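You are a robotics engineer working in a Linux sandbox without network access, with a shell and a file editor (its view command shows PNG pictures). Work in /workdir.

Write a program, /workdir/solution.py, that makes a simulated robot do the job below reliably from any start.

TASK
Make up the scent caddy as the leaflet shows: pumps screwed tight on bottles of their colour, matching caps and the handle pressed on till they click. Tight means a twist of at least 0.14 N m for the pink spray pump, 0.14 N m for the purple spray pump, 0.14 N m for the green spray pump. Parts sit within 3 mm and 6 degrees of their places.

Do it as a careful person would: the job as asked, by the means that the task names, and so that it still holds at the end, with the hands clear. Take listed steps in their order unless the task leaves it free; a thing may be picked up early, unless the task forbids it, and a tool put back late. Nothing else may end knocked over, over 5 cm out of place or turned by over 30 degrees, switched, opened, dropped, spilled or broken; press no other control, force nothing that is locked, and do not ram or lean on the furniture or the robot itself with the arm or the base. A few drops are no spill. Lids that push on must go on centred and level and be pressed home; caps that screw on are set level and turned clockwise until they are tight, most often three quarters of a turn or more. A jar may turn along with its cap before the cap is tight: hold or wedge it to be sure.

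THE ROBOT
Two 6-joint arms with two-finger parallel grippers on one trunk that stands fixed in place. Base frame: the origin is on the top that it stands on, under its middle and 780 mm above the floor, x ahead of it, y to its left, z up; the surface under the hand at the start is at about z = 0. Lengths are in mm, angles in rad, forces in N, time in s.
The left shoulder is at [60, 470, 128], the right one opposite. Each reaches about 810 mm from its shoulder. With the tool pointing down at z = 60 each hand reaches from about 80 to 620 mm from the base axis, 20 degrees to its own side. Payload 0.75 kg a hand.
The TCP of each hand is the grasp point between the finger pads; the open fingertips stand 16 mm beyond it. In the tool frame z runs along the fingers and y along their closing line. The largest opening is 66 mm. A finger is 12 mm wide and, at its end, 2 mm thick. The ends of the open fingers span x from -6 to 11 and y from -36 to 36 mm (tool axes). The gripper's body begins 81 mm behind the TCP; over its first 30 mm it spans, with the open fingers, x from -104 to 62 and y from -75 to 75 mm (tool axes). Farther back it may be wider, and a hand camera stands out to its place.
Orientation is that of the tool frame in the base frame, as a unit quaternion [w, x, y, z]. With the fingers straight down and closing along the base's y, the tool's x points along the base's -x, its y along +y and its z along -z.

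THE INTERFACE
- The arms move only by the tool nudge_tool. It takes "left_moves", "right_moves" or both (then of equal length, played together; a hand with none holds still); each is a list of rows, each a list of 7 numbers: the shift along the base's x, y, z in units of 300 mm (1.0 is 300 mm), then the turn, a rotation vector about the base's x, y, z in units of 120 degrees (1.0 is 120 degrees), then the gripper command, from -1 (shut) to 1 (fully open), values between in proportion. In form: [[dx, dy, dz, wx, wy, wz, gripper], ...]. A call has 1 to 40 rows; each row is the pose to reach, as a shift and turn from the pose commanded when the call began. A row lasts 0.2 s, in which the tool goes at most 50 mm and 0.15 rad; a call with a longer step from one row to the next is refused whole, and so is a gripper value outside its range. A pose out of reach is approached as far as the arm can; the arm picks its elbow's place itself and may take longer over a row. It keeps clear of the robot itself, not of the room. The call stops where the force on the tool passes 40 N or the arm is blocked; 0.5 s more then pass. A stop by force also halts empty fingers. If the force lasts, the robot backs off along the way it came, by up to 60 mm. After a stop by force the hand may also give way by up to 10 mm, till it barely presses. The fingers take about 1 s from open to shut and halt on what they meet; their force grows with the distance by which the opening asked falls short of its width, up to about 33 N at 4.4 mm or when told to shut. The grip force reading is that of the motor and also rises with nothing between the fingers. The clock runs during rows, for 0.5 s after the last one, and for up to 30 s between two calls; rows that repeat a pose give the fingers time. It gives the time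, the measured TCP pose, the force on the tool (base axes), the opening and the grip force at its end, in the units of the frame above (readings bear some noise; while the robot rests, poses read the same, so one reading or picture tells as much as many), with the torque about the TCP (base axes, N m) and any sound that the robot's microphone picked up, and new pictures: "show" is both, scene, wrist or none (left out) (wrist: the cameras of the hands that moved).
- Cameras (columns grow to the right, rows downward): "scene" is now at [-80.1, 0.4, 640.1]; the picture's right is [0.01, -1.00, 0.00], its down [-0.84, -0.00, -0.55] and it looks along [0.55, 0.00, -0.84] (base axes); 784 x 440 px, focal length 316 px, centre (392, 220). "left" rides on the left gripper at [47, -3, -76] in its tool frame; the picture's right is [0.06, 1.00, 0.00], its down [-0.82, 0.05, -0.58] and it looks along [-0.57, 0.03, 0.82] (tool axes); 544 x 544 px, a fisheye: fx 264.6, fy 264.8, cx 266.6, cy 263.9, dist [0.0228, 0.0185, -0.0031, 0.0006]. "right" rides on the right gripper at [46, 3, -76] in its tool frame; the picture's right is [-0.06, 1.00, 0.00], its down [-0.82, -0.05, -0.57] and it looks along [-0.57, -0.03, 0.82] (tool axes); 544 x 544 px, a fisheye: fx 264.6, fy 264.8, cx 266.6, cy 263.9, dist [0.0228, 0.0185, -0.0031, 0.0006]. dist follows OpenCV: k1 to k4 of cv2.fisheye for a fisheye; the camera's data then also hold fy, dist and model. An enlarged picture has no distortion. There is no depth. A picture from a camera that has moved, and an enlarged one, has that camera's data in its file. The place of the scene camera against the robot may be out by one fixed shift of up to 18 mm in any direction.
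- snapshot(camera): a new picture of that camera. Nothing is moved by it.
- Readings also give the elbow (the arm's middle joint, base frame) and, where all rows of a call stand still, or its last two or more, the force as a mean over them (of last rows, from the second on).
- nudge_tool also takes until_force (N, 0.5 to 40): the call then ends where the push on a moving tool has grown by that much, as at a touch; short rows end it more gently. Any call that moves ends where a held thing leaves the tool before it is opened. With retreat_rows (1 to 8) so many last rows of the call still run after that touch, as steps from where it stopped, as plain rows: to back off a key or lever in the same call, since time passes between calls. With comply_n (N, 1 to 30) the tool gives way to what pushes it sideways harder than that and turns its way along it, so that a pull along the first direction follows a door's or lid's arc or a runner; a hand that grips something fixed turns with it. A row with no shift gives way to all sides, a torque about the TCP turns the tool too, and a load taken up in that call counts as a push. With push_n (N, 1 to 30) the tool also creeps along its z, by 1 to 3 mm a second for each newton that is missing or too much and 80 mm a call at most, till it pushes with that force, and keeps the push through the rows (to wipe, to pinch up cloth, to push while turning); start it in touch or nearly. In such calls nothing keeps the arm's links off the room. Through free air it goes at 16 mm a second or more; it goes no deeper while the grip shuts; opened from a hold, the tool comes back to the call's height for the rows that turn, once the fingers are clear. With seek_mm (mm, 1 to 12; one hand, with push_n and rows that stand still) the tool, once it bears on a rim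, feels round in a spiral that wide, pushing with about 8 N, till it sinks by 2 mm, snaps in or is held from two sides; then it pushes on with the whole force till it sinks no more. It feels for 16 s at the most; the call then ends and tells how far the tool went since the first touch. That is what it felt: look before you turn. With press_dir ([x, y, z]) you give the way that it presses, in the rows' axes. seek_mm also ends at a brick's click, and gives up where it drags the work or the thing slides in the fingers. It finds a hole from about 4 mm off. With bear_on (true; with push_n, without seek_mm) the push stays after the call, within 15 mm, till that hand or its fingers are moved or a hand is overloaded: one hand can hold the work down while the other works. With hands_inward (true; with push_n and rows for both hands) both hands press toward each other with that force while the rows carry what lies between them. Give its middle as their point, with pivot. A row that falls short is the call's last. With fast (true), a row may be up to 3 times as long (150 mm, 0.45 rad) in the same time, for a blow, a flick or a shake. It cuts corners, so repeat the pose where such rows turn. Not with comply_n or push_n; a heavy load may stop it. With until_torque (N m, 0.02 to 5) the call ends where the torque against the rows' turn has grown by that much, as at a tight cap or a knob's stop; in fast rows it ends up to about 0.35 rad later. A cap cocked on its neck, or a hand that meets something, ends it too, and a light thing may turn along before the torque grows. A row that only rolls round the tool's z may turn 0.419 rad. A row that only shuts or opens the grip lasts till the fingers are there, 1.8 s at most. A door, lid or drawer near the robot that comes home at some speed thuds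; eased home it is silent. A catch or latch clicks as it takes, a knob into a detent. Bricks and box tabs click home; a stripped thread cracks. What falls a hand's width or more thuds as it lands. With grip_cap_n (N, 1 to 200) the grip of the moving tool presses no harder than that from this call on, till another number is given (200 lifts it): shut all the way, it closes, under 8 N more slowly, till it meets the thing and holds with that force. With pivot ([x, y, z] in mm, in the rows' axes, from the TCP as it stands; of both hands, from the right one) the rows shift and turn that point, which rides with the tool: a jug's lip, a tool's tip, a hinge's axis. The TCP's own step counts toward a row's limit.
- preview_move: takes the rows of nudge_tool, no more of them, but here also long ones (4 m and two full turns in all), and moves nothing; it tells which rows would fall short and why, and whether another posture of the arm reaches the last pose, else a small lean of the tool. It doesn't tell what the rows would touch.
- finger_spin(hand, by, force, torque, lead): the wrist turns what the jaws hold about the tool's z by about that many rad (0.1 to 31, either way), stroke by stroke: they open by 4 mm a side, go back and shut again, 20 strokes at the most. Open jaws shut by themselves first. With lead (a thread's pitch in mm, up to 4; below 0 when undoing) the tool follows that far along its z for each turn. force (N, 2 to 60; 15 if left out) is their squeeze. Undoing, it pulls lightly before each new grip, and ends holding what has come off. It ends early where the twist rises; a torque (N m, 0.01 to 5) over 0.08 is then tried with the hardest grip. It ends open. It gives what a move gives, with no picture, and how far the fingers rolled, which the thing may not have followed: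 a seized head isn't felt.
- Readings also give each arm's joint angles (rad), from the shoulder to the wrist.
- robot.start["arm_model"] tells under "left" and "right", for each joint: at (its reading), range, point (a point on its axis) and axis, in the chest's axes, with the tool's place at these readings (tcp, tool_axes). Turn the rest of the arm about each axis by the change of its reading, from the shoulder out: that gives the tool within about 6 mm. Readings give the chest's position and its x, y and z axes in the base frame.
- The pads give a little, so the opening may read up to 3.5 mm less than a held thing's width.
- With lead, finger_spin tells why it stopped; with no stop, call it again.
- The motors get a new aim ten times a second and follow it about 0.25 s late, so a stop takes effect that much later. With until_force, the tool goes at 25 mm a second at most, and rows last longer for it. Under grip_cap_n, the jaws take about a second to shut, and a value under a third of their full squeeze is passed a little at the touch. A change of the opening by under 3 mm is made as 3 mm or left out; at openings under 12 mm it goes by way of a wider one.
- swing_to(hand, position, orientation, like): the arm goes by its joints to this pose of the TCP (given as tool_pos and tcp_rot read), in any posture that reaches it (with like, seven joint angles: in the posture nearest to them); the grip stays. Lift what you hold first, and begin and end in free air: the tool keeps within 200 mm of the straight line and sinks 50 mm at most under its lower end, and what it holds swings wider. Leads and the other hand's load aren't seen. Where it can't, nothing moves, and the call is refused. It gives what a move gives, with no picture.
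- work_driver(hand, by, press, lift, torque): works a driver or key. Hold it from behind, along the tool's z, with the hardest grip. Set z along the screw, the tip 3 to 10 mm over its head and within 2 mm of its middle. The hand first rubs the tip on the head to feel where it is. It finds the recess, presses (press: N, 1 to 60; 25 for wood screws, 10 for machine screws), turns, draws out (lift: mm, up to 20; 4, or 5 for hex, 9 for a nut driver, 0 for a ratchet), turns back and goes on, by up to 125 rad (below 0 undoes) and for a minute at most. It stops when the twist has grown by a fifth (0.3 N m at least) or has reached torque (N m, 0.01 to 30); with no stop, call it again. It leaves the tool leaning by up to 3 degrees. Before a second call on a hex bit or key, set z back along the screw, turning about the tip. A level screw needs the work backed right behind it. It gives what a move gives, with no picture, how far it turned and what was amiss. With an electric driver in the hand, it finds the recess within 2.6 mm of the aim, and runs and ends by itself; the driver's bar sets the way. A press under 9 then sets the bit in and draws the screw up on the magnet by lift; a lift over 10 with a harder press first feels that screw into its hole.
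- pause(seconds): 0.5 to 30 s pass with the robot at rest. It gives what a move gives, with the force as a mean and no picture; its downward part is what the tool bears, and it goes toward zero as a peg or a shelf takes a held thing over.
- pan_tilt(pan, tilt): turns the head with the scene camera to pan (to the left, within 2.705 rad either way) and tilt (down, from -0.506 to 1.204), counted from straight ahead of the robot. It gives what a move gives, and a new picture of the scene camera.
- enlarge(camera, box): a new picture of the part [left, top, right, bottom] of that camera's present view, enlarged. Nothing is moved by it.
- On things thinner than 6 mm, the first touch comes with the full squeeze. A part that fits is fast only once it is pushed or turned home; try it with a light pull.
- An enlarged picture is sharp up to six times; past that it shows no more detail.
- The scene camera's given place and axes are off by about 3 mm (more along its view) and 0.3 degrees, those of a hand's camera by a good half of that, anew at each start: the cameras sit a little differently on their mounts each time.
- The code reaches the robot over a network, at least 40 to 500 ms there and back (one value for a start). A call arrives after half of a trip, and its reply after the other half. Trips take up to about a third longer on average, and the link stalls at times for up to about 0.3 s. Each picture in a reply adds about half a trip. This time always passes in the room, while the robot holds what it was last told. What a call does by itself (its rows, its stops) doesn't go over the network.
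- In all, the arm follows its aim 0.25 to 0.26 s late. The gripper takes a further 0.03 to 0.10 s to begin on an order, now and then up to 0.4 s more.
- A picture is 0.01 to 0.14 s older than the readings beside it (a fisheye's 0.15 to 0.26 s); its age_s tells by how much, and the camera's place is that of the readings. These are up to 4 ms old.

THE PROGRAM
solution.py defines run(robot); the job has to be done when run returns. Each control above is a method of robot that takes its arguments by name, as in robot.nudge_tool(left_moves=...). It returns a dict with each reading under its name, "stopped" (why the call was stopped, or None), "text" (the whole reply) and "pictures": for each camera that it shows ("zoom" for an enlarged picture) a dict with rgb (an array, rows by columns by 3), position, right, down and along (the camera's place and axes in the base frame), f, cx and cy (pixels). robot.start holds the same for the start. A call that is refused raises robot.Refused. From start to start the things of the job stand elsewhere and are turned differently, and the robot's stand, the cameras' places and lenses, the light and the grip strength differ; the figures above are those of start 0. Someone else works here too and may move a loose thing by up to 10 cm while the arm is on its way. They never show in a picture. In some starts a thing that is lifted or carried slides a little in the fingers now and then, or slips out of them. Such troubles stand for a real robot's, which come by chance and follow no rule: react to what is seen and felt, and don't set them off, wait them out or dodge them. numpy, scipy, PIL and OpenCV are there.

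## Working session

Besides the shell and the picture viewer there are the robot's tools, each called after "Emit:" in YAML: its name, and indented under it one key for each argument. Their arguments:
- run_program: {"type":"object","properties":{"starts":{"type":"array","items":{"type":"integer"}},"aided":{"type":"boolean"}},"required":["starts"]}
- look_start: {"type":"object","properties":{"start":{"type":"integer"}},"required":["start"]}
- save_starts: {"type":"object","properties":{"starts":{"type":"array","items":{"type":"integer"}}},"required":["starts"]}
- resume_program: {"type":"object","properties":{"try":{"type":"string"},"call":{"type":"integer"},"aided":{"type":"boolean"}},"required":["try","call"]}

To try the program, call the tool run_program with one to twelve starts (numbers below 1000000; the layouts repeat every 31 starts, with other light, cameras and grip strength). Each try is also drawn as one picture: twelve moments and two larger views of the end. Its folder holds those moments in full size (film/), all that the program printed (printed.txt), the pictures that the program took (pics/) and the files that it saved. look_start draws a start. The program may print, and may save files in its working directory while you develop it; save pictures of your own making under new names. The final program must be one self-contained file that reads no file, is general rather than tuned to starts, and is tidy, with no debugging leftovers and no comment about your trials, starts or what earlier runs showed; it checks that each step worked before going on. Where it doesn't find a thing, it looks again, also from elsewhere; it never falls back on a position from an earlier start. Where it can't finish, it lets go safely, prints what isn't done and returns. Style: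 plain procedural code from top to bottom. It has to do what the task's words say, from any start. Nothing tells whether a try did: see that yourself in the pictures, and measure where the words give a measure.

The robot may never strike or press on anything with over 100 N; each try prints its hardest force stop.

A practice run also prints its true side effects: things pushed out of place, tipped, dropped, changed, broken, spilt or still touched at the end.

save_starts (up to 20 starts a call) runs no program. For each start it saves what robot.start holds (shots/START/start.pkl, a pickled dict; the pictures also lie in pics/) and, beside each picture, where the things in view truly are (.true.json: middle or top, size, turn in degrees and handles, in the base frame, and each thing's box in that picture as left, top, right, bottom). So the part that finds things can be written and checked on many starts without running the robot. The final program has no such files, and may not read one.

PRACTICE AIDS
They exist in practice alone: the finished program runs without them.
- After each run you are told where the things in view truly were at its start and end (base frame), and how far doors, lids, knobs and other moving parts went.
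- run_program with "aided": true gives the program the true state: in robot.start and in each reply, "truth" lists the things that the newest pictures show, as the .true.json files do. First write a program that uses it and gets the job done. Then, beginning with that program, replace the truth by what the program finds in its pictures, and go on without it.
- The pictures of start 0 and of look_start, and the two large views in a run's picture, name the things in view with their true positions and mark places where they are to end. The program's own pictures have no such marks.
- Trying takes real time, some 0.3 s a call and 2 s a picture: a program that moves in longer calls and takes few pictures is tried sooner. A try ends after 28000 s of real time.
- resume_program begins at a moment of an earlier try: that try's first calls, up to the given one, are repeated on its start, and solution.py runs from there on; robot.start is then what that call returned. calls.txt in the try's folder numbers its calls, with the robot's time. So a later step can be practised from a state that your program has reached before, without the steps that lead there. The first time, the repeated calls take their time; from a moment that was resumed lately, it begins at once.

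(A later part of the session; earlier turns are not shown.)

Emit:
run_program:
  starts: [712396,45634,329301,537273,401887,313531,223916,566657,566576,657476,522538,207237]

```text
start 712396: the program ran to its end; ended at 1261 s after 878 calls; force stops 0; side effects: none; picture: runs/046_start712396/film.png
truly, at the start (base frame, mm): pink scent bottle middle [305.0, 225.0, 57.0], turned -90.0 degrees; purple scent bottle middle [305.0, 150.0, 57.0], turned -90.0 degrees; green scent bottle middle [305.0, 300.0, 57.0], turned -90.0 degrees; pink spray pump middle [385.0, -327.0, 71.0], turned -90.0 degrees; purple spray pump middle [385.0, -265.0, 71.0], turned -90.0 degrees; green spray pump middle [385.0, -203.0, 71.0], turned -90.0 degrees; pink dust cap middle [299.0, -386.0, 22.0], turned -115.0 degrees; purple dust cap middle [290.0, -265.0, 22.0], turned -90.0 degrees; green dust cap middle [290.0, -203.0, 22.0], turned -90.0 degrees; grey carrying handle middle [420.0, 225.0, 84.0], turned -90.0 degrees; white bottle holder middle [335.0, -20.0, 31.0], turned -90.0 degrees; scent sprayer board middle [345.0, -20.0, 43.0], turned -90.0 degrees; leaflet middle [630.0, 150.0, 133.0], turned -90.0 degrees; spray head middle [624.0, -415.0, 111.0], turned 152.0 degrees; bunch of keys middle [207.0, -444.0, 4.0], turned -90.0 degrees; heat dial middle [674.0, -214.0, 101.0], turned to 0.0 degrees (shut 0.0, open 270.0)
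truly, at the end (base frame, mm): pink scent bottle middle [335.0, 42.0, 61.0], turned -90.0 degrees; purple scent bottle middle [335.0, -21.0, 61.0], turned -90.0 degrees; green scent bottle middle [334.0, -83.0, 61.0], turned -90.0 degrees; pink spray pump middle [335.0, 42.0, 80.0], turned -107.0 degrees; purple spray pump middle [335.0, -21.0, 80.0], turned -104.0 degrees; green spray pump middle [334.0, -83.0, 80.0], turned -103.0 degrees; pink dust cap middle [335.0, 42.0, 125.0], turned -6.0 degrees; purple dust cap middle [335.0, -21.0, 125.0], turned 16.0 degrees; green dust cap middle [334.0, -83.0, 125.0], turned -54.0 degrees; grey carrying handle middle [335.0, -21.0, 114.0], turned -90.0 degrees; bunch of keys middle [207.0, -444.0, 4.0], turned -90.0 degrees; left brass key middle [200.0, -468.0, 2.0], turned to -60.0 degrees (shut -60.0, open 60.0); right brass key middle [231.0, -481.0, 2.0], turned to -60.0 degrees (shut -60.0, open 60.0); folded blue jersey middle [405.0, -648.0, 93.0], turned -91.0 degrees; folded brown cloth middle [427.0, -675.0, 119.0], its own corners [[293.0, -564.0, 117.0], [295.0, -570.0, 119.0], [299.0, -571.0, 121.0], [306.0, -567.0, 122.0]], 27% lying open; folded teal batik headscarf middle [429.0, -684.0, 126.0], its own corners [[308.0, -580.0, 125.0], [309.0, -586.0, 126.0], [314.0, -586.0, 128.0], [320.0, -583.0, 129.0]], 27% lying open
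truly, parts that move: heat dial turns from 0 (shut) to 270 (open) degrees: 0 at the start, 0 to 0 on the way, 0 at the end; right brass key turns from -60 (shut) to 60 (open) degrees: -60 at the start, -60 to -60 on the way, -60 at the end; left brass key turns from -60 (shut) to 60 (open) degrees: -60 at the start, -60 to -60 on the way, -60 at the end; spray trigger turns from 0 (shut) to 20 (open) degrees: -0 at the start, -0 to -0 on the way, -0 at the end
The caddy is made up.

start 45634: the program ran to its end; ended at 1305 s after 909 calls; force stops 0; side effects: none; picture: runs/046_start45634/film.png
truly, at the start (base frame, mm): pink scent bottle middle [305.0, 225.0, 57.0], turned -90.0 degrees; purple scent bottle middle [305.0, 150.0, 57.0], turned -90.0 degrees; green scent bottle middle [305.0, 300.0, 57.0], turned -90.0 degrees; pink spray pump middle [385.0, -327.0, 71.0], turned -90.0 degrees; purple spray pump middle [385.0, -265.0, 71.0], turned -90.0 degrees; green spray pump middle [385.0, -203.0, 71.0], turned -90.0 degrees; pink dust cap middle [257.0, -415.0, 12.0], turned 2.0 degrees; purple dust cap middle [290.0, -265.0, 22.0], turned -90.0 degrees; green dust cap middle [290.0, -203.0, 22.0], turned -90.0 degrees; grey carrying handle middle [420.0, 225.0, 84.0], turned -90.0 degrees; white bottle holder middle [335.0, -20.0, 31.0], turned -90.0 degrees; scent sprayer board middle [345.0, -20.0, 43.0], turned -90.0 degrees; leaflet middle [630.0, 150.0, 133.0], turned -90.0 degrees; bunch of keys middle [207.0, -444.0, 4.0], turned -90.0 degrees; spray head middle [624.0, -415.0, 111.0], turned 152.0 degrees; heat dial middle [674.0, -214.0, 101.0], turned to 0.0 degrees (shut 0.0, open 270.0)
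truly, at the end (base frame, mm): pink scent bottle middle [335.0, 42.0, 61.0], turned -90.0 degrees; purple scent bottle middle [335.0, -21.0, 61.0], turned -90.0 degrees; green scent bottle middle [334.0, -82.0, 61.0], turned -90.0 degrees; pink spray pump middle [335.0, 42.0, 80.0], turned -100.0 degrees; purple spray pump middle [335.0, -21.0, 80.0], turned -100.0 degrees; green spray pump middle [334.0, -82.0, 80.0], turned -97.0 degrees; pink dust cap middle [335.0, 42.0, 125.0], turned 124.0 degrees; purple dust cap middle [335.0, -21.0, 125.0], turned 7.0 degrees; green dust cap middle [334.0, -82.0, 125.0], turned -69.0 degrees; grey carrying handle middle [335.0, -21.0, 114.0], turned -90.0 degrees; bunch of keys middle [207.0, -444.0, 4.0], turned -90.0 degrees; left brass key middle [200.0, -468.0, 2.0], turned to -60.0 degrees (shut -60.0, open 60.0); right brass key middle [231.0, -481.0, 2.0], turned to -60.0 degrees (shut -60.0, open 60.0); folded blue jersey middle [405.0, -648.0, 93.0], turned -91.0 degrees; folded brown cloth middle [427.0, -675.0, 119.0], its own corners [[293.0, -564.0, 117.0], [295.0, -570.0, 119.0], [299.0, -571.0, 121.0], [306.0, -567.0, 122.0]], 27% lying open; folded teal batik headscarf middle [429.0, -684.0, 126.0], its own corners [[308.0, -580.0, 125.0], [309.0, -586.0, 126.0], [314.0, -586.0, 128.0], [320.0, -583.0, 129.0]], 27% lying open
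truly, parts that move: heat dial turns from 0 (shut) to 270 (open) degrees: 0 at the start, 0 to 0 on the way, 0 at the end; left brass key turns from -60 (shut) to 60 (open) degrees: -60 at the start, -60 to -60 on the way, -60 at the end; right brass key turns from -60 (shut) to 60 (open) degrees: -60 at the start, -60 to -60 on the way, -60 at the end; spray trigger turns from 0 (shut) to 20 (open) degrees: -0 at the start, -0 to -0 on the way, -0 at the end
The caddy is made up.

start 329301: the program ran to its end; ended at 1430 s after 863 calls; force stops 0; side effects: none; picture: runs/046_start329301/film.png
truly, at the start (base frame, mm): pink scent bottle middle [305.0, 225.0, 57.0], turned -90.0 degrees; purple scent bottle middle [305.0, 150.0, 57.0], turned -90.0 degrees; green scent bottle middle [305.0, 300.0, 57.0], turned -90.0 degrees; pink spray pump middle [385.0, -327.0, 71.0], turned -90.0 degrees; purple spray pump middle [385.0, -265.0, 71.0], turned -90.0 degrees; green spray pump middle [385.0, -203.0, 71.0], turned -90.0 degrees; pink dust cap middle [220.0, -415.0, 12.0], turned -177.0 degrees; purple dust cap middle [292.0, -418.0, 13.0], turned -48.0 degrees; green dust cap middle [290.0, -203.0, 22.0], turned -90.0 degrees; grey carrying handle middle [420.0, 225.0, 84.0], turned -90.0 degrees; white bottle holder middle [335.0, -20.0, 31.0], turned -90.0 degrees; scent sprayer board middle [345.0, -20.0, 43.0], turned -90.0 degrees; spray head middle [624.0, -415.0, 111.0], turned 152.0 degrees; heat dial middle [674.0, -214.0, 101.0], turned to 0.0 degrees (shut 0.0, open 270.0); bunch of keys middle [207.0, -444.0, 4.0], turned -90.0 degrees; red iron middle [692.0, -171.0, 129.0], turned 150.0 degrees
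truly, at the end (base frame, mm): pink scent bottle middle [335.0, 41.0, 61.0], turned -91.0 degrees; purple scent bottle middle [335.0, -21.0, 61.0], turned -90.0 degrees; green scent bottle middle [334.0, -83.0, 61.0], turned -90.0 degrees; pink spray pump middle [335.0, 41.0, 80.0], turned -104.0 degrees; purple spray pump middle [335.0, -21.0, 80.0], turned -104.0 degrees; green spray pump middle [334.0, -83.0, 80.0], turned -118.0 degrees; pink dust cap middle [335.0, 41.0, 125.0], turned -6.0 degrees; purple dust cap middle [335.0, -21.0, 125.0], turned 116.0 degrees; green dust cap middle [334.0, -83.0, 125.0], turned -57.0 degrees; grey carrying handle middle [335.0, -21.0, 114.0], turned -90.0 degrees; bunch of keys middle [207.0, -444.0, 4.0], turned -90.0 degrees; left brass key middle [200.0, -468.0, 2.0], turned to -60.0 degrees (shut -60.0, open 60.0); right brass key middle [231.0, -481.0, 2.0], turned to -60.0 degrees (shut -60.0, open 60.0); folded blue jersey middle [405.0, -648.0, 93.0], turned -91.0 degrees; folded brown cloth middle [427.0, -675.0, 119.0], its own corners [[293.0, -564.0, 117.0], [295.0, -570.0, 119.0], [299.0, -571.0, 121.0], [306.0, -567.0, 122.0]], 27% lying open; folded teal batik headscarf middle [429.0, -684.0, 126.0], its own corners [[308.0, -580.0, 125.0], [309.0, -586.0, 126.0], [314.0, -586.0, 128.0], [320.0, -583.0, 129.0]], 27% lying open
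truly, parts that move: heat dial turns from 0 (shut) to 270 (open) degrees: 0 at the start, 0 to 0 on the way, 0 at the end; left brass key turns from -60 (shut) to 60 (open) degrees: -60 at the start, -60 to -60 on the way, -60 at the end; right brass key turns from -60 (shut) to 60 (open) degrees: -60 at the start, -60 to -60 on the way, -60 at the end; spray trigger turns from 0 (shut) to 20 (open) degrees: -0 at the start, -0 to -0 on the way, -0 at the end
The caddy is made up.

start 537273: the program ran to its end; ended at 1409 s after 860 calls; force stops 0; side effects: none; picture: runs/046_start537273/film.png
truly, at the start (base frame, mm): pink scent bottle middle [305.0, 225.0, 57.0], turned -90.0 degrees; purple scent bottle middle [305.0, 150.0, 57.0], turned -90.0 degrees; green scent bottle middle [305.0, 300.0, 57.0], turned -90.0 degrees; pink spray pump middle [385.0, -327.0, 71.0], turned -90.0 degrees; purple spray pump middle [385.0, -265.0, 71.0], turned -90.0 degrees; green spray pump middle [385.0, -203.0, 71.0], turned -90.0 degrees; pink dust cap middle [276.0, -418.0, 12.0], turned -179.0 degrees; purple dust cap middle [345.0, -437.0, 13.0], turned -176.0 degrees; green dust cap middle [290.0, -203.0, 22.0], turned -90.0 degrees; grey carrying handle middle [420.0, 225.0, 84.0], turned -90.0 degrees; white bottle holder middle [335.0, -20.0, 31.0], turned -90.0 degrees; spray head middle [624.0, -415.0, 111.0], turned 152.0 degrees; scent sprayer board middle [345.0, -20.0, 43.0], turned -90.0 degrees; purple spray bottle middle [621.0, -414.0, 81.0], turned 152.0 degrees; heat dial middle [674.0, -214.0, 101.0], turned to 0.0 degrees (shut 0.0, open 270.0); red iron middle [692.0, -171.0, 129.0], turned 150.0 degrees
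truly, at the end (base frame, mm): pink scent bottle middle [335.0, 42.0, 61.0], turned -90.0 degrees; purple scent bottle middle [335.0, -20.0, 61.0], turned -91.0 degrees; green scent bottle middle [335.0, -83.0, 61.0], turned -90.0 degrees; pink spray pump middle [335.0, 42.0, 80.0], turned -107.0 degrees; purple spray pump middle [335.0, -20.0, 80.0], turned -105.0 degrees; green spray pump middle [335.0, -83.0, 80.0], turned -114.0 degrees; pink dust cap middle [335.0, 42.0, 125.0], turned -37.0 degrees; purple dust cap middle [335.0, -20.0, 125.0], turned -31.0 degrees; green dust cap middle [335.0, -83.0, 125.0], turned -93.0 degrees; grey carrying handle middle [335.0, -21.0, 114.0], turned -90.0 degrees; bunch of keys middle [207.0, -444.0, 4.0], turned -90.0 degrees; left brass key middle [200.0, -468.0, 2.0], turned to -60.0 degrees (shut -60.0, open 60.0); right brass key middle [231.0, -481.0, 2.0], turned to -60.0 degrees (shut -60.0, open 60.0); folded blue jersey middle [405.0, -648.0, 93.0], turned -91.0 degrees; folded brown cloth middle [427.0, -675.0, 119.0], its own corners [[293.0, -564.0, 117.0], [295.0, -570.0, 119.0], [299.0, -571.0, 121.0], [306.0, -567.0, 122.0]], 27% lying open; folded teal batik headscarf middle [429.0, -684.0, 126.0], its own corners [[308.0, -580.0, 125.0], [309.0, -586.0, 126.0], [314.0, -586.0, 128.0], [320.0, -583.0, 129.0]], 27% lying open
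truly, parts that move: heat dial turns from 0 (shut) to 270 (open) degrees: 0 at the start, 0 to 0 on the way, 0 at the end; right brass key turns from -60 (shut) to 60 (open) degrees: -60 at the start, -60 to -60 on the way, -60 at the end; left brass key turns from -60 (shut) to 60 (open) degrees: -60 at the start, -60 to -60 on the way, -60 at the end; spray trigger turns from 0 (shut) to 20 (open) degrees: -0 at the start, -0 to -0 on the way, -0 at the end
The caddy is made up.

start 401887: the program ran to its end; ended at 1357 s after 873 calls; force stops 0; side effects: none; picture: runs/046_start401887/film.png
truly, at the start (base frame, mm): pink scent bottle middle [305.0, 225.0, 57.0], turned -90.0 degrees; purple scent bottle middle [305.0, 150.0, 57.0], turned -90.0 degrees; green scent bottle middle [305.0, 300.0, 57.0], turned -90.0 degrees; pink spray pump middle [385.0, -327.0, 71.0], turned -90.0 degrees; purple spray pump middle [385.0, -265.0, 71.0], turned -90.0 degrees; green spray pump middle [385.0, -203.0, 71.0], turned -90.0 degrees; pink dust cap middle [313.0, -416.0, 12.0], turned 3.0 degrees; purple dust cap middle [359.0, -426.0, 13.0], turned 17.0 degrees; green dust cap middle [290.0, -203.0, 22.0], turned -90.0 degrees; grey carrying handle middle [420.0, 225.0, 84.0], turned -90.0 degrees; white bottle holder middle [335.0, -20.0, 31.0], turned -90.0 degrees; scent sprayer board middle [345.0, -20.0, 43.0], turned -90.0 degrees; leaflet middle [630.0, 150.0, 133.0], turned -90.0 degrees; bunch of keys middle [207.0, -444.0, 4.0], turned -90.0 degrees; spray head middle [624.0, -415.0, 111.0], turned 152.0 degrees; heat dial middle [674.0, -214.0, 101.0], turned to 0.0 degrees (shut 0.0, open 270.0)
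truly, at the end (base frame, mm): pink scent bottle middle [335.0, 42.0, 61.0], turned -90.0 degrees; purple scent bottle middle [335.0, -21.0, 61.0], turned -90.0 degrees; green scent bottle middle [334.0, -83.0, 61.0], turned -90.0 degrees; pink spray pump middle [335.0, 42.0, 80.0], turned 0.0 degrees; purple spray pump middle [335.0, -21.0, 80.0], turned -97.0 degrees; green spray pump middle [334.0, -83.0, 80.0], turned -104.0 degrees; pink dust cap middle [335.0, 42.0, 125.0], turned -103.0 degrees; purple dust cap middle [335.0, -21.0, 125.0], turned 157.0 degrees; green dust cap middle [334.0, -83.0, 125.0], turned -63.0 degrees; grey carrying handle middle [335.0, -21.0, 114.0], turned -90.0 degrees; bunch of keys middle [207.0, -444.0, 4.0], turned -90.0 degrees; left brass key middle [200.0, -468.0, 2.0], turned to -60.0 degrees (shut -60.0, open 60.0); right brass key middle [231.0, -481.0, 2.0], turned to -60.0 degrees (shut -60.0, open 60.0); folded blue jersey middle [405.0, -648.0, 93.0], turned -91.0 degrees; folded brown cloth middle [427.0, -675.0, 119.0], its own corners [[293.0, -564.0, 117.0], [295.0, -570.0, 119.0], [299.0, -571.0, 121.0], [306.0, -567.0, 122.0]], 27% lying open; folded teal batik headscarf middle [429.0, -684.0, 126.0], its own corners [[308.0, -580.0, 125.0], [309.0, -586.0, 126.0], [314.0, -586.0, 128.0], [320.0, -583.0, 129.0]], 27% lying open
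truly, parts that move: heat dial turns from 0 (shut) to 270 (open) degrees: 0 at the start, 0 to 0 on the way, 0 at the end; left brass key turns from -60 (shut) to 60 (open) degrees: -60 at the start, -60 to -60 on the way, -60 at the end; right brass key turns from -60 (shut) to 60 (open) degrees: -60 at the start, -60 to -60 on the way, -60 at the end; spray trigger turns from 0 (shut) to 20 (open) degrees: -0 at the start, -0 to -0 on the way, -0 at the end
The caddy is made up.

start 313531: the program ran to its end; ended at 1511 s after 890 calls; force stops 0; side effects: none; picture: runs/046_start313531/film.png
truly, at the start (base frame, mm): pink scent bottle middle [305.0, 225.0, 57.0], turned -90.0 degrees; purple scent bottle middle [305.0, 150.0, 57.0], turned -90.0 degrees; green scent bottle middle [305.0, 300.0, 57.0], turned -90.0 degrees; pink spray pump middle [385.0, -327.0, 71.0], turned -90.0 degrees; purple spray pump middle [385.0, -265.0, 71.0], turned -90.0 degrees; green spray pump middle [385.0, -203.0, 71.0], turned -90.0 degrees; pink dust cap middle [300.0, -383.0, 22.0], turned 75.0 degrees; purple dust cap middle [290.0, -265.0, 22.0], turned -90.0 degrees; green dust cap middle [290.0, -203.0, 22.0], turned -90.0 degrees; grey carrying handle middle [420.0, 225.0, 84.0], turned -90.0 degrees; white bottle holder middle [335.0, -20.0, 31.0], turned -90.0 degrees; spray head middle [624.0, -415.0, 111.0], turned 152.0 degrees; scent sprayer board middle [345.0, -20.0, 43.0], turned -90.0 degrees; purple spray bottle middle [621.0, -414.0, 81.0], turned 152.0 degrees; heat dial middle [674.0, -214.0, 101.0], turned to 0.0 degrees (shut 0.0, open 270.0); leaflet middle [630.0, 150.0, 133.0], turned -90.0 degrees
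truly, at the end (base frame, mm): pink scent bottle middle [335.0, 42.0, 61.0], turned -90.0 degrees; purple scent bottle middle [335.0, -21.0, 61.0], turned -90.0 degrees; green scent bottle middle [335.0, -82.0, 61.0], turned -90.0 degrees; pink spray pump middle [335.0, 42.0, 80.0], turned -107.0 degrees; purple spray pump middle [335.0, -21.0, 80.0], turned -100.0 degrees; green spray pump middle [335.0, -82.0, 80.0], turned -116.0 degrees; pink dust cap middle [335.0, 42.0, 125.0], turned -133.0 degrees; purple dust cap middle [335.0, -21.0, 125.0], turned 4.0 degrees; green dust cap middle [335.0, -82.0, 125.0], turned -73.0 degrees; grey carrying handle middle [335.0, -21.0, 114.0], turned -90.0 degrees; bunch of keys middle [207.0, -444.0, 4.0], turned -90.0 degrees; left brass key middle [200.0, -468.0, 2.0], turned to -60.0 degrees (shut -60.0, open 60.0); right brass key middle [231.0, -481.0, 2.0], turned to -60.0 degrees (shut -60.0, open 60.0); folded blue jersey middle [405.0, -648.0, 93.0], turned -91.0 degrees; folded brown cloth middle [427.0, -675.0, 119.0], its own corners [[293.0, -564.0, 117.0], [295.0, -570.0, 119.0], [299.0, -571.0, 121.0], [306.0, -567.0, 122.0]], 27% lying open; folded teal batik headscarf middle [429.0, -684.0, 126.0], its own corners [[308.0, -580.0, 125.0], [309.0, -586.0, 126.0], [314.0, -586.0, 128.0], [320.0, -583.0, 129.0]], 27% lying open
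truly, parts that move: heat dial turns from 0 (shut) to 270 (open) degrees: 0 at the start, 0 to 0 on the way, 0 at the end; right brass key turns from -60 (shut) to 60 (open) degrees: -60 at the start, -60 to -60 on the way, -60 at the end; left brass key turns from -60 (shut) to 60 (open) degrees: -60 at the start, -60 to -60 on the way, -60 at the end; spray trigger turns from 0 (shut) to 20 (open) degrees: -0 at the start, -0 to -0 on the way, -0 at the end
The caddy is made up.

start 223916: the program ran to its end; ended at 1447 s after 868 calls; force stops 0; side effects: none; picture: runs/046_start223916/film.png
truly, at the start (base frame, mm): pink scent bottle middle [305.0, 225.0, 57.0], turned -90.0 degrees; purple scent bottle middle [305.0, 150.0, 57.0], turned -90.0 degrees; green scent bottle middle [305.0, 300.0, 57.0], turned -90.0 degrees; pink spray pump middle [385.0, -327.0, 71.0], turned -90.0 degrees; purple spray pump middle [385.0, -265.0, 71.0], turned -90.0 degrees; green spray pump middle [385.0, -203.0, 71.0], turned -90.0 degrees; pink dust cap middle [313.0, -416.0, 12.0], turned 3.0 degrees; purple dust cap middle [359.0, -426.0, 13.0], turned 17.0 degrees; green dust cap middle [290.0, -203.0, 22.0], turned -90.0 degrees; grey carrying handle middle [420.0, 225.0, 84.0], turned -90.0 degrees; white bottle holder middle [335.0, -20.0, 31.0], turned -90.0 degrees; scent sprayer board middle [345.0, -20.0, 43.0], turned -90.0 degrees; leaflet middle [630.0, 150.0, 133.0], turned -90.0 degrees; bunch of keys middle [207.0, -444.0, 4.0], turned -90.0 degrees; heat dial middle [674.0, -214.0, 101.0], turned to 0.0 degrees (shut 0.0, open 270.0); spray head middle [624.0, -415.0, 111.0], turned 152.0 degrees
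truly, at the end (base frame, mm): pink scent bottle middle [335.0, 42.0, 61.0], turned -90.0 degrees; purple scent bottle middle [335.0, -21.0, 61.0], turned -90.0 degrees; green scent bottle middle [335.0, -83.0, 61.0], turned -90.0 degrees; pink spray pump middle [335.0, 42.0, 80.0], turned -99.0 degrees; purple spray pump middle [335.0, -21.0, 80.0], turned -101.0 degrees; green spray pump middle [335.0, -83.0, 80.0], turned -101.0 degrees; pink dust cap middle [335.0, 42.0, 125.0], turned 175.0 degrees; purple dust cap middle [335.0, -21.0, 125.0], turned 136.0 degrees; green dust cap middle [335.0, -83.0, 125.0], turned -92.0 degrees; grey carrying handle middle [335.0, -21.0, 114.0], turned -90.0 degrees; bunch of keys middle [207.0, -444.0, 4.0], turned -90.0 degrees; left brass key middle [200.0, -468.0, 2.0], turned to -60.0 degrees (shut -60.0, open 60.0); right brass key middle [231.0, -481.0, 2.0], turned to -60.0 degrees (shut -60.0, open 60.0); folded blue jersey middle [405.0, -648.0, 93.0], turned -91.0 degrees; folded brown cloth middle [427.0, -675.0, 119.0], its own corners [[293.0, -564.0, 117.0], [295.0, -570.0, 119.0], [299.0, -571.0, 121.0], [306.0, -567.0, 122.0]], 27% lying open; folded teal batik headscarf middle [429.0, -684.0, 126.0], its own corners [[308.0, -580.0, 125.0], [309.0, -586.0, 126.0], [314.0, -586.0, 128.0], [320.0, -583.0, 129.0]], 27% lying open
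truly, parts that move: heat dial turns from 0 (shut) to 270 (open) degrees: 0 at the start, 0 to 0 on the way, 0 at the end; left brass key turns from -60 (shut) to 60 (open) degrees: -60 at the start, -60 to -60 on the way, -60 at the end; right brass key turns from -60 (shut) to 60 (open) degrees: -60 at the start, -60 to -60 on the way, -60 at the end; spray trigger turns from 0 (shut) to 20 (open) degrees: -0 at the start, -0 to -0 on the way, -0 at the end
The caddy is made up.

start 566657: the program ran to its end; ended at 1163 s after 870 calls; force stops 0; side effects: none; picture: runs/046_start566657/film.png
truly, at the start (base frame, mm): pink scent bottle middle [305.0, 225.0, 57.0], turned -90.0 degrees; purple scent bottle middle [305.0, 150.0, 57.0], turned -90.0 degrees; green scent bottle middle [305.0, 300.0, 57.0], turned -90.0 degrees; pink spray pump middle [385.0, -327.0, 71.0], turned -90.0 degrees; purple spray pump middle [385.0, -265.0, 71.0], turned -90.0 degrees; green spray pump middle [385.0, -203.0, 71.0], turned -90.0 degrees; pink dust cap middle [290.0, -327.0, 22.0], turned -90.0 degrees; purple dust cap middle [309.0, -413.0, 13.0], turned 130.0 degrees; green dust cap middle [290.0, -203.0, 22.0], turned -90.0 degrees; grey carrying handle middle [420.0, 225.0, 84.0], turned -90.0 degrees; white bottle holder middle [335.0, -20.0, 31.0], turned -90.0 degrees; scent sprayer board middle [345.0, -20.0, 43.0], turned -90.0 degrees; leaflet middle [630.0, 150.0, 133.0], turned -90.0 degrees; bunch of keys middle [207.0, -444.0, 4.0], turned -90.0 degrees; spray head middle [624.0, -415.0, 111.0], turned 152.0 degrees; left brass key middle [200.0, -468.0, 2.0], turned to -60.0 degrees (shut -60.0, open 60.0)
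truly, at the end (base frame, mm): pink scent bottle middle [335.0, 42.0, 61.0], turned -90.0 degrees; purple scent bottle middle [334.0, -21.0, 61.0], turned -90.0 degrees; green scent bottle middle [335.0, -83.0, 61.0], turned -90.0 degrees; pink spray pump middle [335.0, 42.0, 80.0], turned -99.0 degrees; purple spray pump middle [334.0, -21.0, 80.0], turned -99.0 degrees; green spray pump middle [335.0, -83.0, 80.0], turned -104.0 degrees; pink dust cap middle [335.0, 42.0, 125.0], turned -159.0 degrees; purple dust cap middle [334.0, -21.0, 125.0], turned -123.0 degrees; green dust cap middle [335.0, -83.0, 125.0], turned -70.0 degrees; grey carrying handle middle [335.0, -21.0, 114.0], turned -90.0 degrees; bunch of keys middle [207.0, -444.0, 4.0], turned -90.0 degrees; left brass key middle [200.0, -468.0, 2.0], turned to -60.0 degrees (shut -60.0, open 60.0); right brass key middle [231.0, -481.0, 2.0], turned to -60.0 degrees (shut -60.0, open 60.0); folded blue jersey middle [405.0, -648.0, 93.0], turned -91.0 degrees; folded brown cloth middle [427.0, -675.0, 119.0], its own corners [[293.0, -564.0, 117.0], [295.0, -570.0, 119.0], [299.0, -571.0, 121.0], [306.0, -567.0, 122.0]], 27% lying open; folded teal batik headscarf middle [429.0, -684.0, 126.0], its own corners [[308.0, -580.0, 125.0], [309.0, -586.0, 126.0], [314.0, -586.0, 128.0], [320.0, -583.0, 129.0]], 27% lying open
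truly, parts that move: left brass key turns from -60 (shut) to 60 (open) degrees: -60 at the start, -60 to -60 on the way, -60 at the end; right brass key turns from -60 (shut) to 60 (open) degrees: -60 at the start, -60 to -60 on the way, -60 at the end; heat dial turns from 0 (shut) to 270 (open) degrees: 0 at the start, 0 to 0 on the way, 0 at the end; spray trigger turns from 0 (shut) to 20 (open) degrees: -0 at the start, -0 to -0 on the way, -0 at the end
The caddy is made up.

start 566576: the program ran to its end; ended at 1553 s after 833 calls; force stops 0; side effects: none; picture: runs/046_start566576/film.png
truly, at the start (base frame, mm): pink scent bottle middle [305.0, 225.0, 57.0], turned -90.0 degrees; purple scent bottle middle [305.0, 150.0, 57.0], turned -90.0 degrees; green scent bottle middle [305.0, 300.0, 57.0], turned -90.0 degrees; pink spray pump middle [385.0, -327.0, 71.0], turned -90.0 degrees; purple spray pump middle [385.0, -265.0, 71.0], turned -90.0 degrees; green spray pump middle [385.0, -203.0, 71.0], turned -90.0 degrees; pink dust cap middle [290.0, -327.0, 22.0], turned -90.0 degrees; purple dust cap middle [327.0, -412.0, 13.0], turned 115.0 degrees; green dust cap middle [290.0, -203.0, 22.0], turned -90.0 degrees; grey carrying handle middle [420.0, 225.0, 84.0], turned -90.0 degrees; white bottle holder middle [335.0, -20.0, 31.0], turned -90.0 degrees; scent sprayer board middle [345.0, -20.0, 43.0], turned -90.0 degrees; leaflet middle [630.0, 150.0, 133.0], turned -90.0 degrees; bunch of keys middle [207.0, -444.0, 4.0], turned -90.0 degrees; heat dial middle [674.0, -214.0, 101.0], turned to 0.0 degrees (shut 0.0, open 270.0); left brass key middle [200.0, -468.0, 2.0], turned to -60.0 degrees (shut -60.0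, open 60.0)
truly, at the end (base frame, mm): pink scent bottle middle [335.0, 42.0, 61.0], turned -90.0 degrees; purple scent bottle middle [335.0, -21.0, 61.0], turned -90.0 degrees; green scent bottle middle [335.0, -82.0, 61.0], turned -90.0 degrees; pink spray pump middle [335.0, 42.0, 80.0], turned -1.0 degrees; purple spray pump middle [335.0, -21.0, 80.0], turned -102.0 degrees; green spray pump middle [335.0, -82.0, 80.0], turned -116.0 degrees; pink dust cap middle [335.0, 42.0, 125.0], turned 77.0 degrees; purple dust cap middle [335.0, -21.0, 125.0], turned -144.0 degrees; green dust cap middle [335.0, -82.0, 125.0], turned -98.0 degrees; grey carrying handle middle [335.0, -21.0, 114.0], turned -90.0 degrees; bunch of keys middle [207.0, -444.0, 4.0], turned -90.0 degrees; left brass key middle [200.0, -468.0, 2.0], turned to -60.0 degrees (shut -60.0, open 60.0); right brass key middle [231.0, -481.0, 2.0], turned to -60.0 degrees (shut -60.0, open 60.0); folded blue jersey middle [405.0, -648.0, 93.0], turned -91.0 degrees; folded brown cloth middle [427.0, -675.0, 119.0], its own corners [[293.0, -564.0, 117.0], [295.0, -570.0, 119.0], [299.0, -571.0, 121.0], [306.0, -567.0, 122.0]], 27% lying open; folded teal batik headscarf middle [429.0, -684.0, 126.0], its own corners [[308.0, -580.0, 125.0], [309.0, -586.0, 126.0], [314.0, -586.0, 128.0], [320.0, -583.0, 129.0]], 27% lying open
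truly, parts that move: heat dial turns from 0 (shut) to 270 (open) degrees: 0 at the start, 0 to 0 on the way, 0 at the end; left brass key turns from -60 (shut) to 60 (open) degrees: -60 at the start, -60 to -60 on the way, -60 at the end; right brass key turns from -60 (shut) to 60 (open) degrees: -60 at the start, -60 to -60 on the way, -60 at the end; spray trigger turns from 0 (shut) to 20 (open) degrees: -0 at the start, -0 to -0 on the way, -0 at the end
The caddy is made up.

start 657476: the program ran to its end; ended at 1428 s after 878 calls; force stops 0; side effects: none; picture: runs/046_start657476/film.png
truly, at the start (base frame, mm): pink scent bottle middle [305.0, 225.0, 57.0], turned -90.0 degrees; purple scent bottle middle [305.0, 150.0, 57.0], turned -90.0 degrees; green scent bottle middle [305.0, 300.0, 57.0], turned -90.0 degrees; pink spray pump middle [385.0, -327.0, 71.0], turned -90.0 degrees; purple spray pump middle [385.0, -265.0, 71.0], turned -90.0 degrees; green spray pump middle [385.0, -203.0, 71.0], turned -90.0 degrees; pink dust cap middle [300.0, -383.0, 22.0], turned 75.0 degrees; purple dust cap middle [290.0, -265.0, 22.0], turned -90.0 degrees; green dust cap middle [290.0, -203.0, 22.0], turned -90.0 degrees; grey carrying handle middle [420.0, 225.0, 84.0], turned -90.0 degrees; white bottle holder middle [335.0, -20.0, 31.0], turned -90.0 degrees; scent sprayer board middle [345.0, -20.0, 43.0], turned -90.0 degrees; spray head middle [624.0, -415.0, 111.0], turned 152.0 degrees; bunch of keys middle [208.0, -444.0, 4.0], turned -90.0 degrees; right brass key middle [231.0, -481.0, 2.0], turned to -60.0 degrees (shut -60.0, open 60.0); left brass key middle [200.0, -468.0, 2.0], turned to -60.0 degrees (shut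 -60.0, open 60.0)
truly, at the end (base frame, mm): pink scent bottle middle [335.0, 42.0, 61.0], turned -90.0 degrees; purple scent bottle middle [335.0, -21.0, 61.0], turned -90.0 degrees; green scent bottle middle [336.0, -82.0, 61.0], turned -90.0 degrees; pink spray pump middle [335.0, 42.0, 80.0], turned -99.0 degrees; purple spray pump middle [335.0, -21.0, 80.0], turned -102.0 degrees; green spray pump middle [336.0, -82.0, 80.0], turned -105.0 degrees; pink dust cap middle [335.0, 42.0, 125.0], turned -120.0 degrees; purple dust cap middle [335.0, -21.0, 125.0], turned 11.0 degrees; green dust cap middle [336.0, -82.0, 125.0], turned -72.0 degrees; grey carrying handle middle [335.0, -21.0, 114.0], turned -90.0 degrees; bunch of keys middle [208.0, -444.0, 4.0], turned -90.0 degrees; left brass key middle [200.0, -468.0, 2.0], turned to -60.0 degrees (shut -60.0, open 60.0); right brass key middle [231.0, -481.0, 2.0], turned to -60.0 degrees (shut -60.0, open 60.0); folded blue jersey middle [405.0, -648.0, 93.0], turned -91.0 degrees; folded brown cloth middle [427.0, -675.0, 119.0], its own corners [[293.0, -564.0, 117.0], [295.0, -570.0, 119.0], [299.0, -571.0, 121.0], [306.0, -567.0, 122.0]], 27% lying open; folded teal batik headscarf middle [429.0, -684.0, 126.0], its own corners [[309.0, -580.0, 125.0], [310.0, -586.0, 126.0], [314.0, -586.0, 128.0], [320.0, -583.0, 129.0]], 27% lying open
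truly, parts that move: right brass key turns from -60 (shut) to 60 (open) degrees: -60 at the start, -60 to -60 on the way, -60 at the end; left brass key turns from -60 (shut) to 60 (open) degrees: -60 at the start, -60 to -60 on the way, -60 at the end; heat dial turns from 0 (shut) to 270 (open) degrees: 0 at the start, 0 to 0 on the way, 0 at the end; spray trigger turns from 0 (shut) to 20 (open) degrees: -0 at the start, -0 to -0 on the way, -0 at the end
The caddy is made up.

start 522538: the program ran to its end; ended at 1191 s after 900 calls; force stops 0; side effects: none; picture: runs/046_start522538/film.png
truly, at the start (base frame, mm): pink scent bottle middle [305.0, 225.0, 57.0], turned -90.0 degrees; purple scent bottle middle [305.0, 150.0, 57.0], turned -90.0 degrees; green scent bottle middle [305.0, 300.0, 57.0], turned -90.0 degrees; pink spray pump middle [385.0, -327.0, 71.0], turned -90.0 degrees; purple spray pump middle [385.0, -265.0, 71.0], turned -90.0 degrees; green spray pump middle [385.0, -203.0, 71.0], turned -90.0 degrees; pink dust cap middle [257.0, -415.0, 12.0], turned 2.0 degrees; purple dust cap middle [290.0, -265.0, 22.0], turned -90.0 degrees; green dust cap middle [290.0, -203.0, 22.0], turned -90.0 degrees; grey carrying handle middle [420.0, 225.0, 84.0], turned -90.0 degrees; white bottle holder middle [335.0, -20.0, 31.0], turned -90.0 degrees; scent sprayer board middle [345.0, -20.0, 43.0], turned -90.0 degrees; bunch of keys middle [207.0, -444.0, 4.0], turned -90.0 degrees; leaflet middle [630.0, 150.0, 133.0], turned -90.0 degrees; spray head middle [624.0, -415.0, 111.0], turned 152.0 degrees; heat dial middle [674.0, -214.0, 101.0], turned to 0.0 degrees (shut 0.0, open 270.0)
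truly, at the end (base frame, mm): pink scent bottle middle [335.0, 41.0, 61.0], turned -91.0 degrees; purple scent bottle middle [334.0, -21.0, 61.0], turned -90.0 degrees; green scent bottle middle [335.0, -83.0, 61.0], turned -90.0 degrees; pink spray pump middle [335.0, 41.0, 80.0], turned -105.0 degrees; purple spray pump middle [334.0, -21.0, 80.0], turned -103.0 degrees; green spray pump middle [335.0, -83.0, 80.0], turned -100.0 degrees; pink dust cap middle [335.0, 41.0, 125.0], turned 128.0 degrees; purple dust cap middle [334.0, -21.0, 125.0], turned 14.0 degrees; green dust cap middle [335.0, -83.0, 125.0], turned -98.0 degrees; grey carrying handle middle [335.0, -21.0, 114.0], turned -90.0 degrees; bunch of keys middle [207.0, -444.0, 4.0], turned -90.0 degrees; left brass key middle [200.0, -468.0, 2.0], turned to -60.0 degrees (shut -60.0, open 60.0); right brass key middle [231.0, -481.0, 2.0], turned to -60.0 degrees (shut -60.0, open 60.0); folded blue jersey middle [405.0, -648.0, 93.0], turned -91.0 degrees; folded brown cloth middle [427.0, -675.0, 119.0], its own corners [[293.0, -564.0, 117.0], [295.0, -570.0, 119.0], [299.0, -571.0, 121.0], [306.0, -567.0, 122.0]], 27% lying open; folded teal batik headscarf middle [429.0, -684.0, 126.0], its own corners [[308.0, -580.0, 125.0], [309.0, -586.0, 126.0], [314.0, -586.0, 128.0], [320.0, -583.0, 129.0]], 27% lying open
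truly, parts that move: heat dial turns from 0 (shut) to 270 (open) degrees: 0 at the start, 0 to 0 on the way, 0 at the end; left brass key turns from -60 (shut) to 60 (open) degrees: -60 at the start, -60 to -60 on the way, -60 at the end; right brass key turns from -60 (shut) to 60 (open) degrees: -60 at the start, -60 to -60 on the way, -60 at the end; spray trigger turns from 0 (shut) to 20 (open) degrees: -0 at the start, -0 to -0 on the way, -0 at the end
The caddy is made up.

start 207237: the program ran to its end; ended at 1247 s after 877 calls; force stops 0; side effects: none; picture: runs/046_start207237/film.png
truly, at the start (base frame, mm): pink scent bottle middle [305.0, 225.0, 57.0], turned -90.0 degrees; purple scent bottle middle [305.0, 150.0, 57.0], turned -90.0 degrees; green scent bottle middle [305.0, 300.0, 57.0], turned -90.0 degrees; pink spray pump middle [385.0, -327.0, 71.0], turned -90.0 degrees; purple spray pump middle [385.0, -265.0, 71.0], turned -90.0 degrees; green spray pump middle [385.0, -203.0, 71.0], turned -90.0 degrees; pink dust cap middle [257.0, -415.0, 12.0], turned 2.0 degrees; purple dust cap middle [290.0, -265.0, 22.0], turned -90.0 degrees; green dust cap middle [290.0, -203.0, 22.0], turned -90.0 degrees; grey carrying handle middle [420.0, 225.0, 84.0], turned -90.0 degrees; white bottle holder middle [335.0, -20.0, 31.0], turned -90.0 degrees; scent sprayer board middle [345.0, -20.0, 43.0], turned -90.0 degrees; leaflet middle [630.0, 150.0, 133.0], turned -90.0 degrees; spray head middle [624.0, -415.0, 111.0], turned 152.0 degrees; bunch of keys middle [207.0, -444.0, 4.0], turned -90.0 degrees; heat dial middle [674.0, -214.0, 101.0], turned to 0.0 degrees (shut 0.0, open 270.0)
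truly, at the end (base frame, mm): pink scent bottle middle [335.0, 42.0, 61.0], turned -90.0 degrees; purple scent bottle middle [334.0, -21.0, 61.0], turned -91.0 degrees; green scent bottle middle [334.0, -82.0, 61.0], turned -90.0 degrees; pink spray pump middle [335.0, 42.0, 80.0], turned -97.0 degrees; purple spray pump middle [334.0, -21.0, 80.0], turned -100.0 degrees; green spray pump middle [334.0, -82.0, 80.0], turned -115.0 degrees; pink dust cap middle [335.0, 42.0, 125.0], turned 127.0 degrees; purple dust cap middle [334.0, -21.0, 125.0], turned 33.0 degrees; green dust cap middle [334.0, -82.0, 125.0], turned -53.0 degrees; grey carrying handle middle [335.0, -21.0, 114.0], turned -90.0 degrees; bunch of keys middle [207.0, -444.0, 4.0], turned -90.0 degrees; left brass key middle [200.0, -468.0, 2.0], turned to -60.0 degrees (shut -60.0, open 60.0); right brass key middle [231.0, -481.0, 2.0], turned to -60.0 degrees (shut -60.0, open 60.0); folded blue jersey middle [405.0, -648.0, 93.0], turned -91.0 degrees; folded brown cloth middle [427.0, -675.0, 119.0], its own corners [[293.0, -564.0, 117.0], [295.0, -570.0, 119.0], [299.0, -571.0, 121.0], [306.0, -567.0, 122.0]], 27% lying open; folded teal batik headscarf middle [429.0, -684.0, 126.0], its own corners [[308.0, -580.0, 125.0], [309.0, -586.0, 126.0], [314.0, -586.0, 128.0], [320.0, -583.0, 129.0]], 27% lying open
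truly, parts that move: heat dial turns from 0 (shut) to 270 (open) degrees: 0 at the start, 0 to 0 on the way, 0 at the end; right brass key turns from -60 (shut) to 60 (open) degrees: -60 at the start, -60 to -60 on the way, -60 at the end; left brass key turns from -60 (shut) to 60 (open) degrees: -60 at the start, -60 to -60 on the way, -60 at the end; spray trigger turns from 0 (shut) to 20 (open) degrees: -0 at the start, -0 to -0 on the way, -0 at the end
The caddy is made up.
```

```bash
cd /workdir
for s in 2304 5013 1011; do echo == $s; awk '/> put right pink bottle/{f=1} /< screw_tight pink/{f=0} f' runs/039_start$s/log.txt | grep "TRUTH pink pump\|< put" | sed 's/  */ /g' | tail -3; done
python3 - <<'EOF'
import cv2,glob,numpy as np
ims=[]
for d in sorted(glob.glob('/workdir/runs/046_*')):
    p=sorted(glob.glob(d+'/pics/*_zoom.png'),key=lambda p:int(p.split('/')[-1].split('_')[0]))[-1]
    im=cv2.imread(p)[:,130:654]; cv2.putText(im,d.split('start')[1],(5,25),0,.8,(0,0,255),2); ims.append(cv2.resize(im,None,fx=.8,fy=.8))
cv2.imwrite('/tmp/pic.jpg',np.vstack([np.hstack(ims[i:i+4]) for i in (0,4,8)]))
EOF
awk '{if($4=="pause"){if($1-l>40)printf "\n%s..",$1; l=$1} else if (l && $1-l==40) printf "%s",l}' runs/046_start401887/calls.txt
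```

```text
== 2304
[175] TRUTH pink pump [335.0, 42.0, 89.0] yaw -3.0 tilt 0
[175] < put right pink bottle True t=226 cpu=5
[277] TRUTH pink pump [335.0, 42.0, 80.0] yaw 1.0 tilt 0
== 5013
[181] TRUTH pink pump [336.0, 42.0, 89.0] yaw -3.0 tilt 0
[181] < put right pink bottle True t=283 cpu=7
[284] TRUTH pink pump [335.0, 42.0, 80.0] yaw -4.0 tilt 0
== 1011
[172] TRUTH pink pump [336.0, 41.0, 89.0] yaw -102.0 tilt 0
[172] < put right pink bottle True t=220 cpu=5
[270] TRUTH pink pump [335.0, 42.0, 80.0] yaw -100.0 tilt 0

204..280
349..419
490..566
```

View /tmp/pic.jpg

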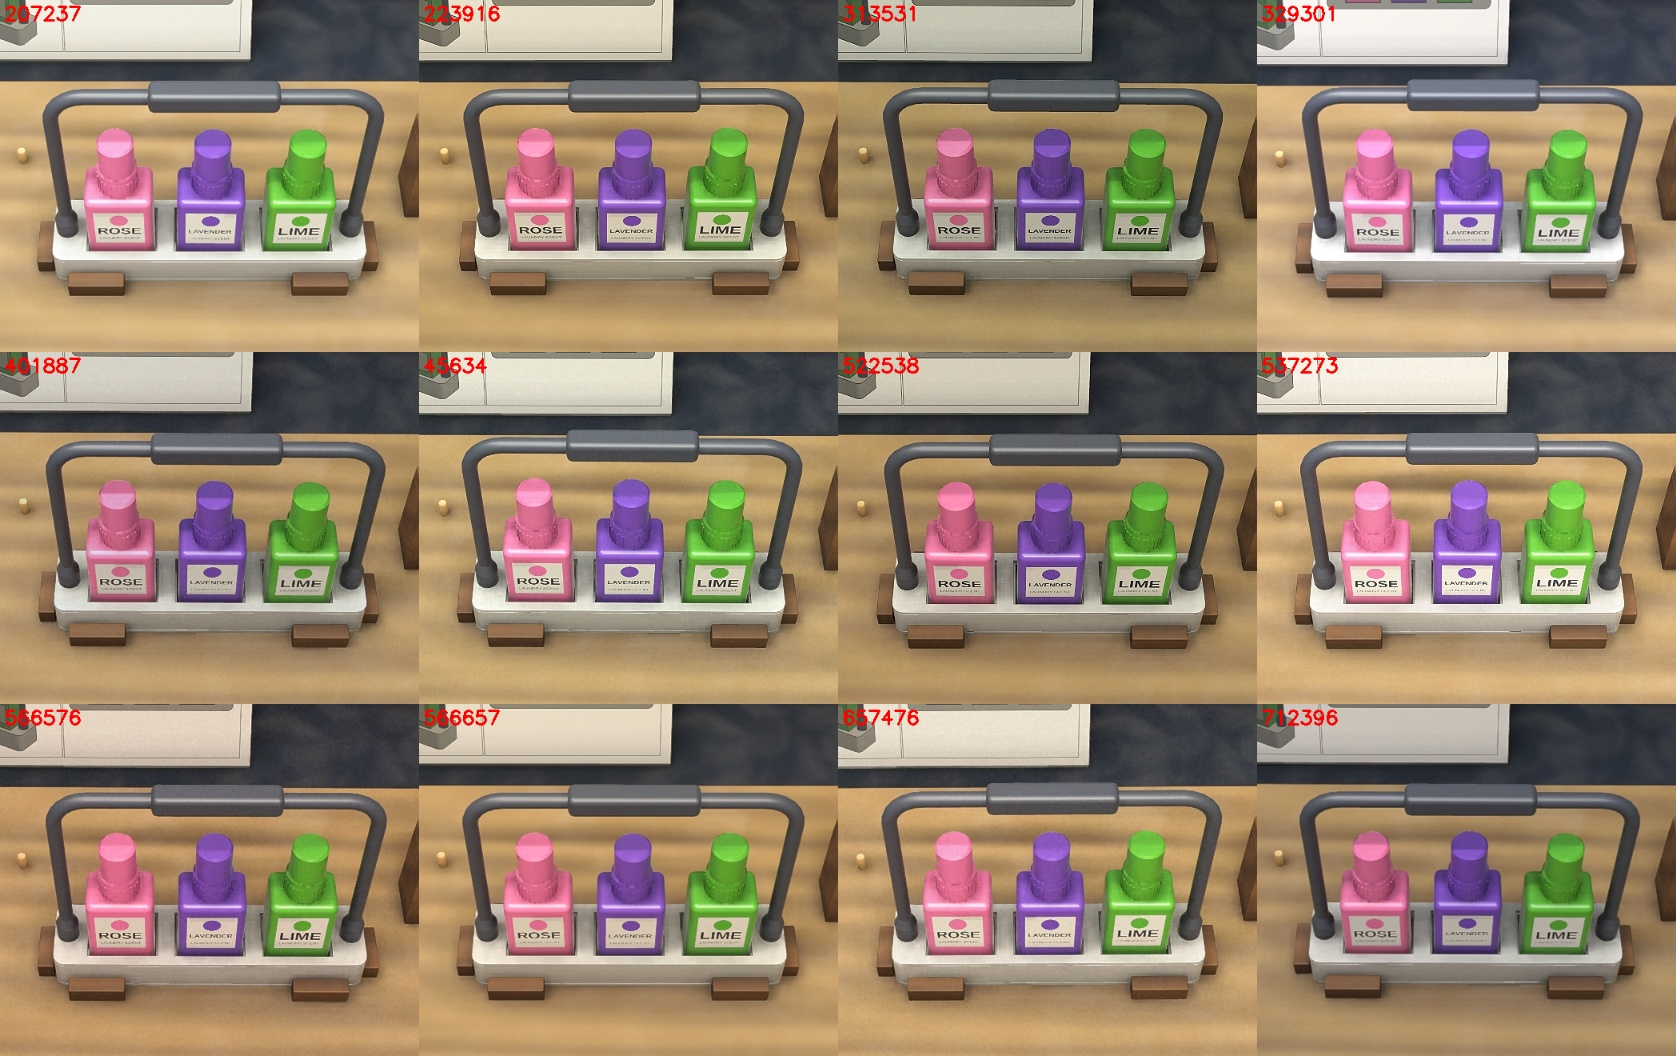

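```bash
cd /workdir && md5sum solution.py && wc -l solution.py && python3 -c "import ast;ast.parse(open('solution.py').read());print('ok')" && python3 -c "
s=[712396,45634,329301,537273,401887,313531,223916,566657,566576,657476,522538,207237]
print([x%31 for x in s])" && ls
```

```text
e3df632e31d9d850a1807987cf8c200b  solution.py
1493 solution.py
ok
[16, 2, 19, 12, 3, 28, 3, 8, 20, 28, 2, 2]
c7.png
c8.png
c9.png
dev
m1.png
m2.png
pics
runs
shots
solution.py
start0
tab.py
```

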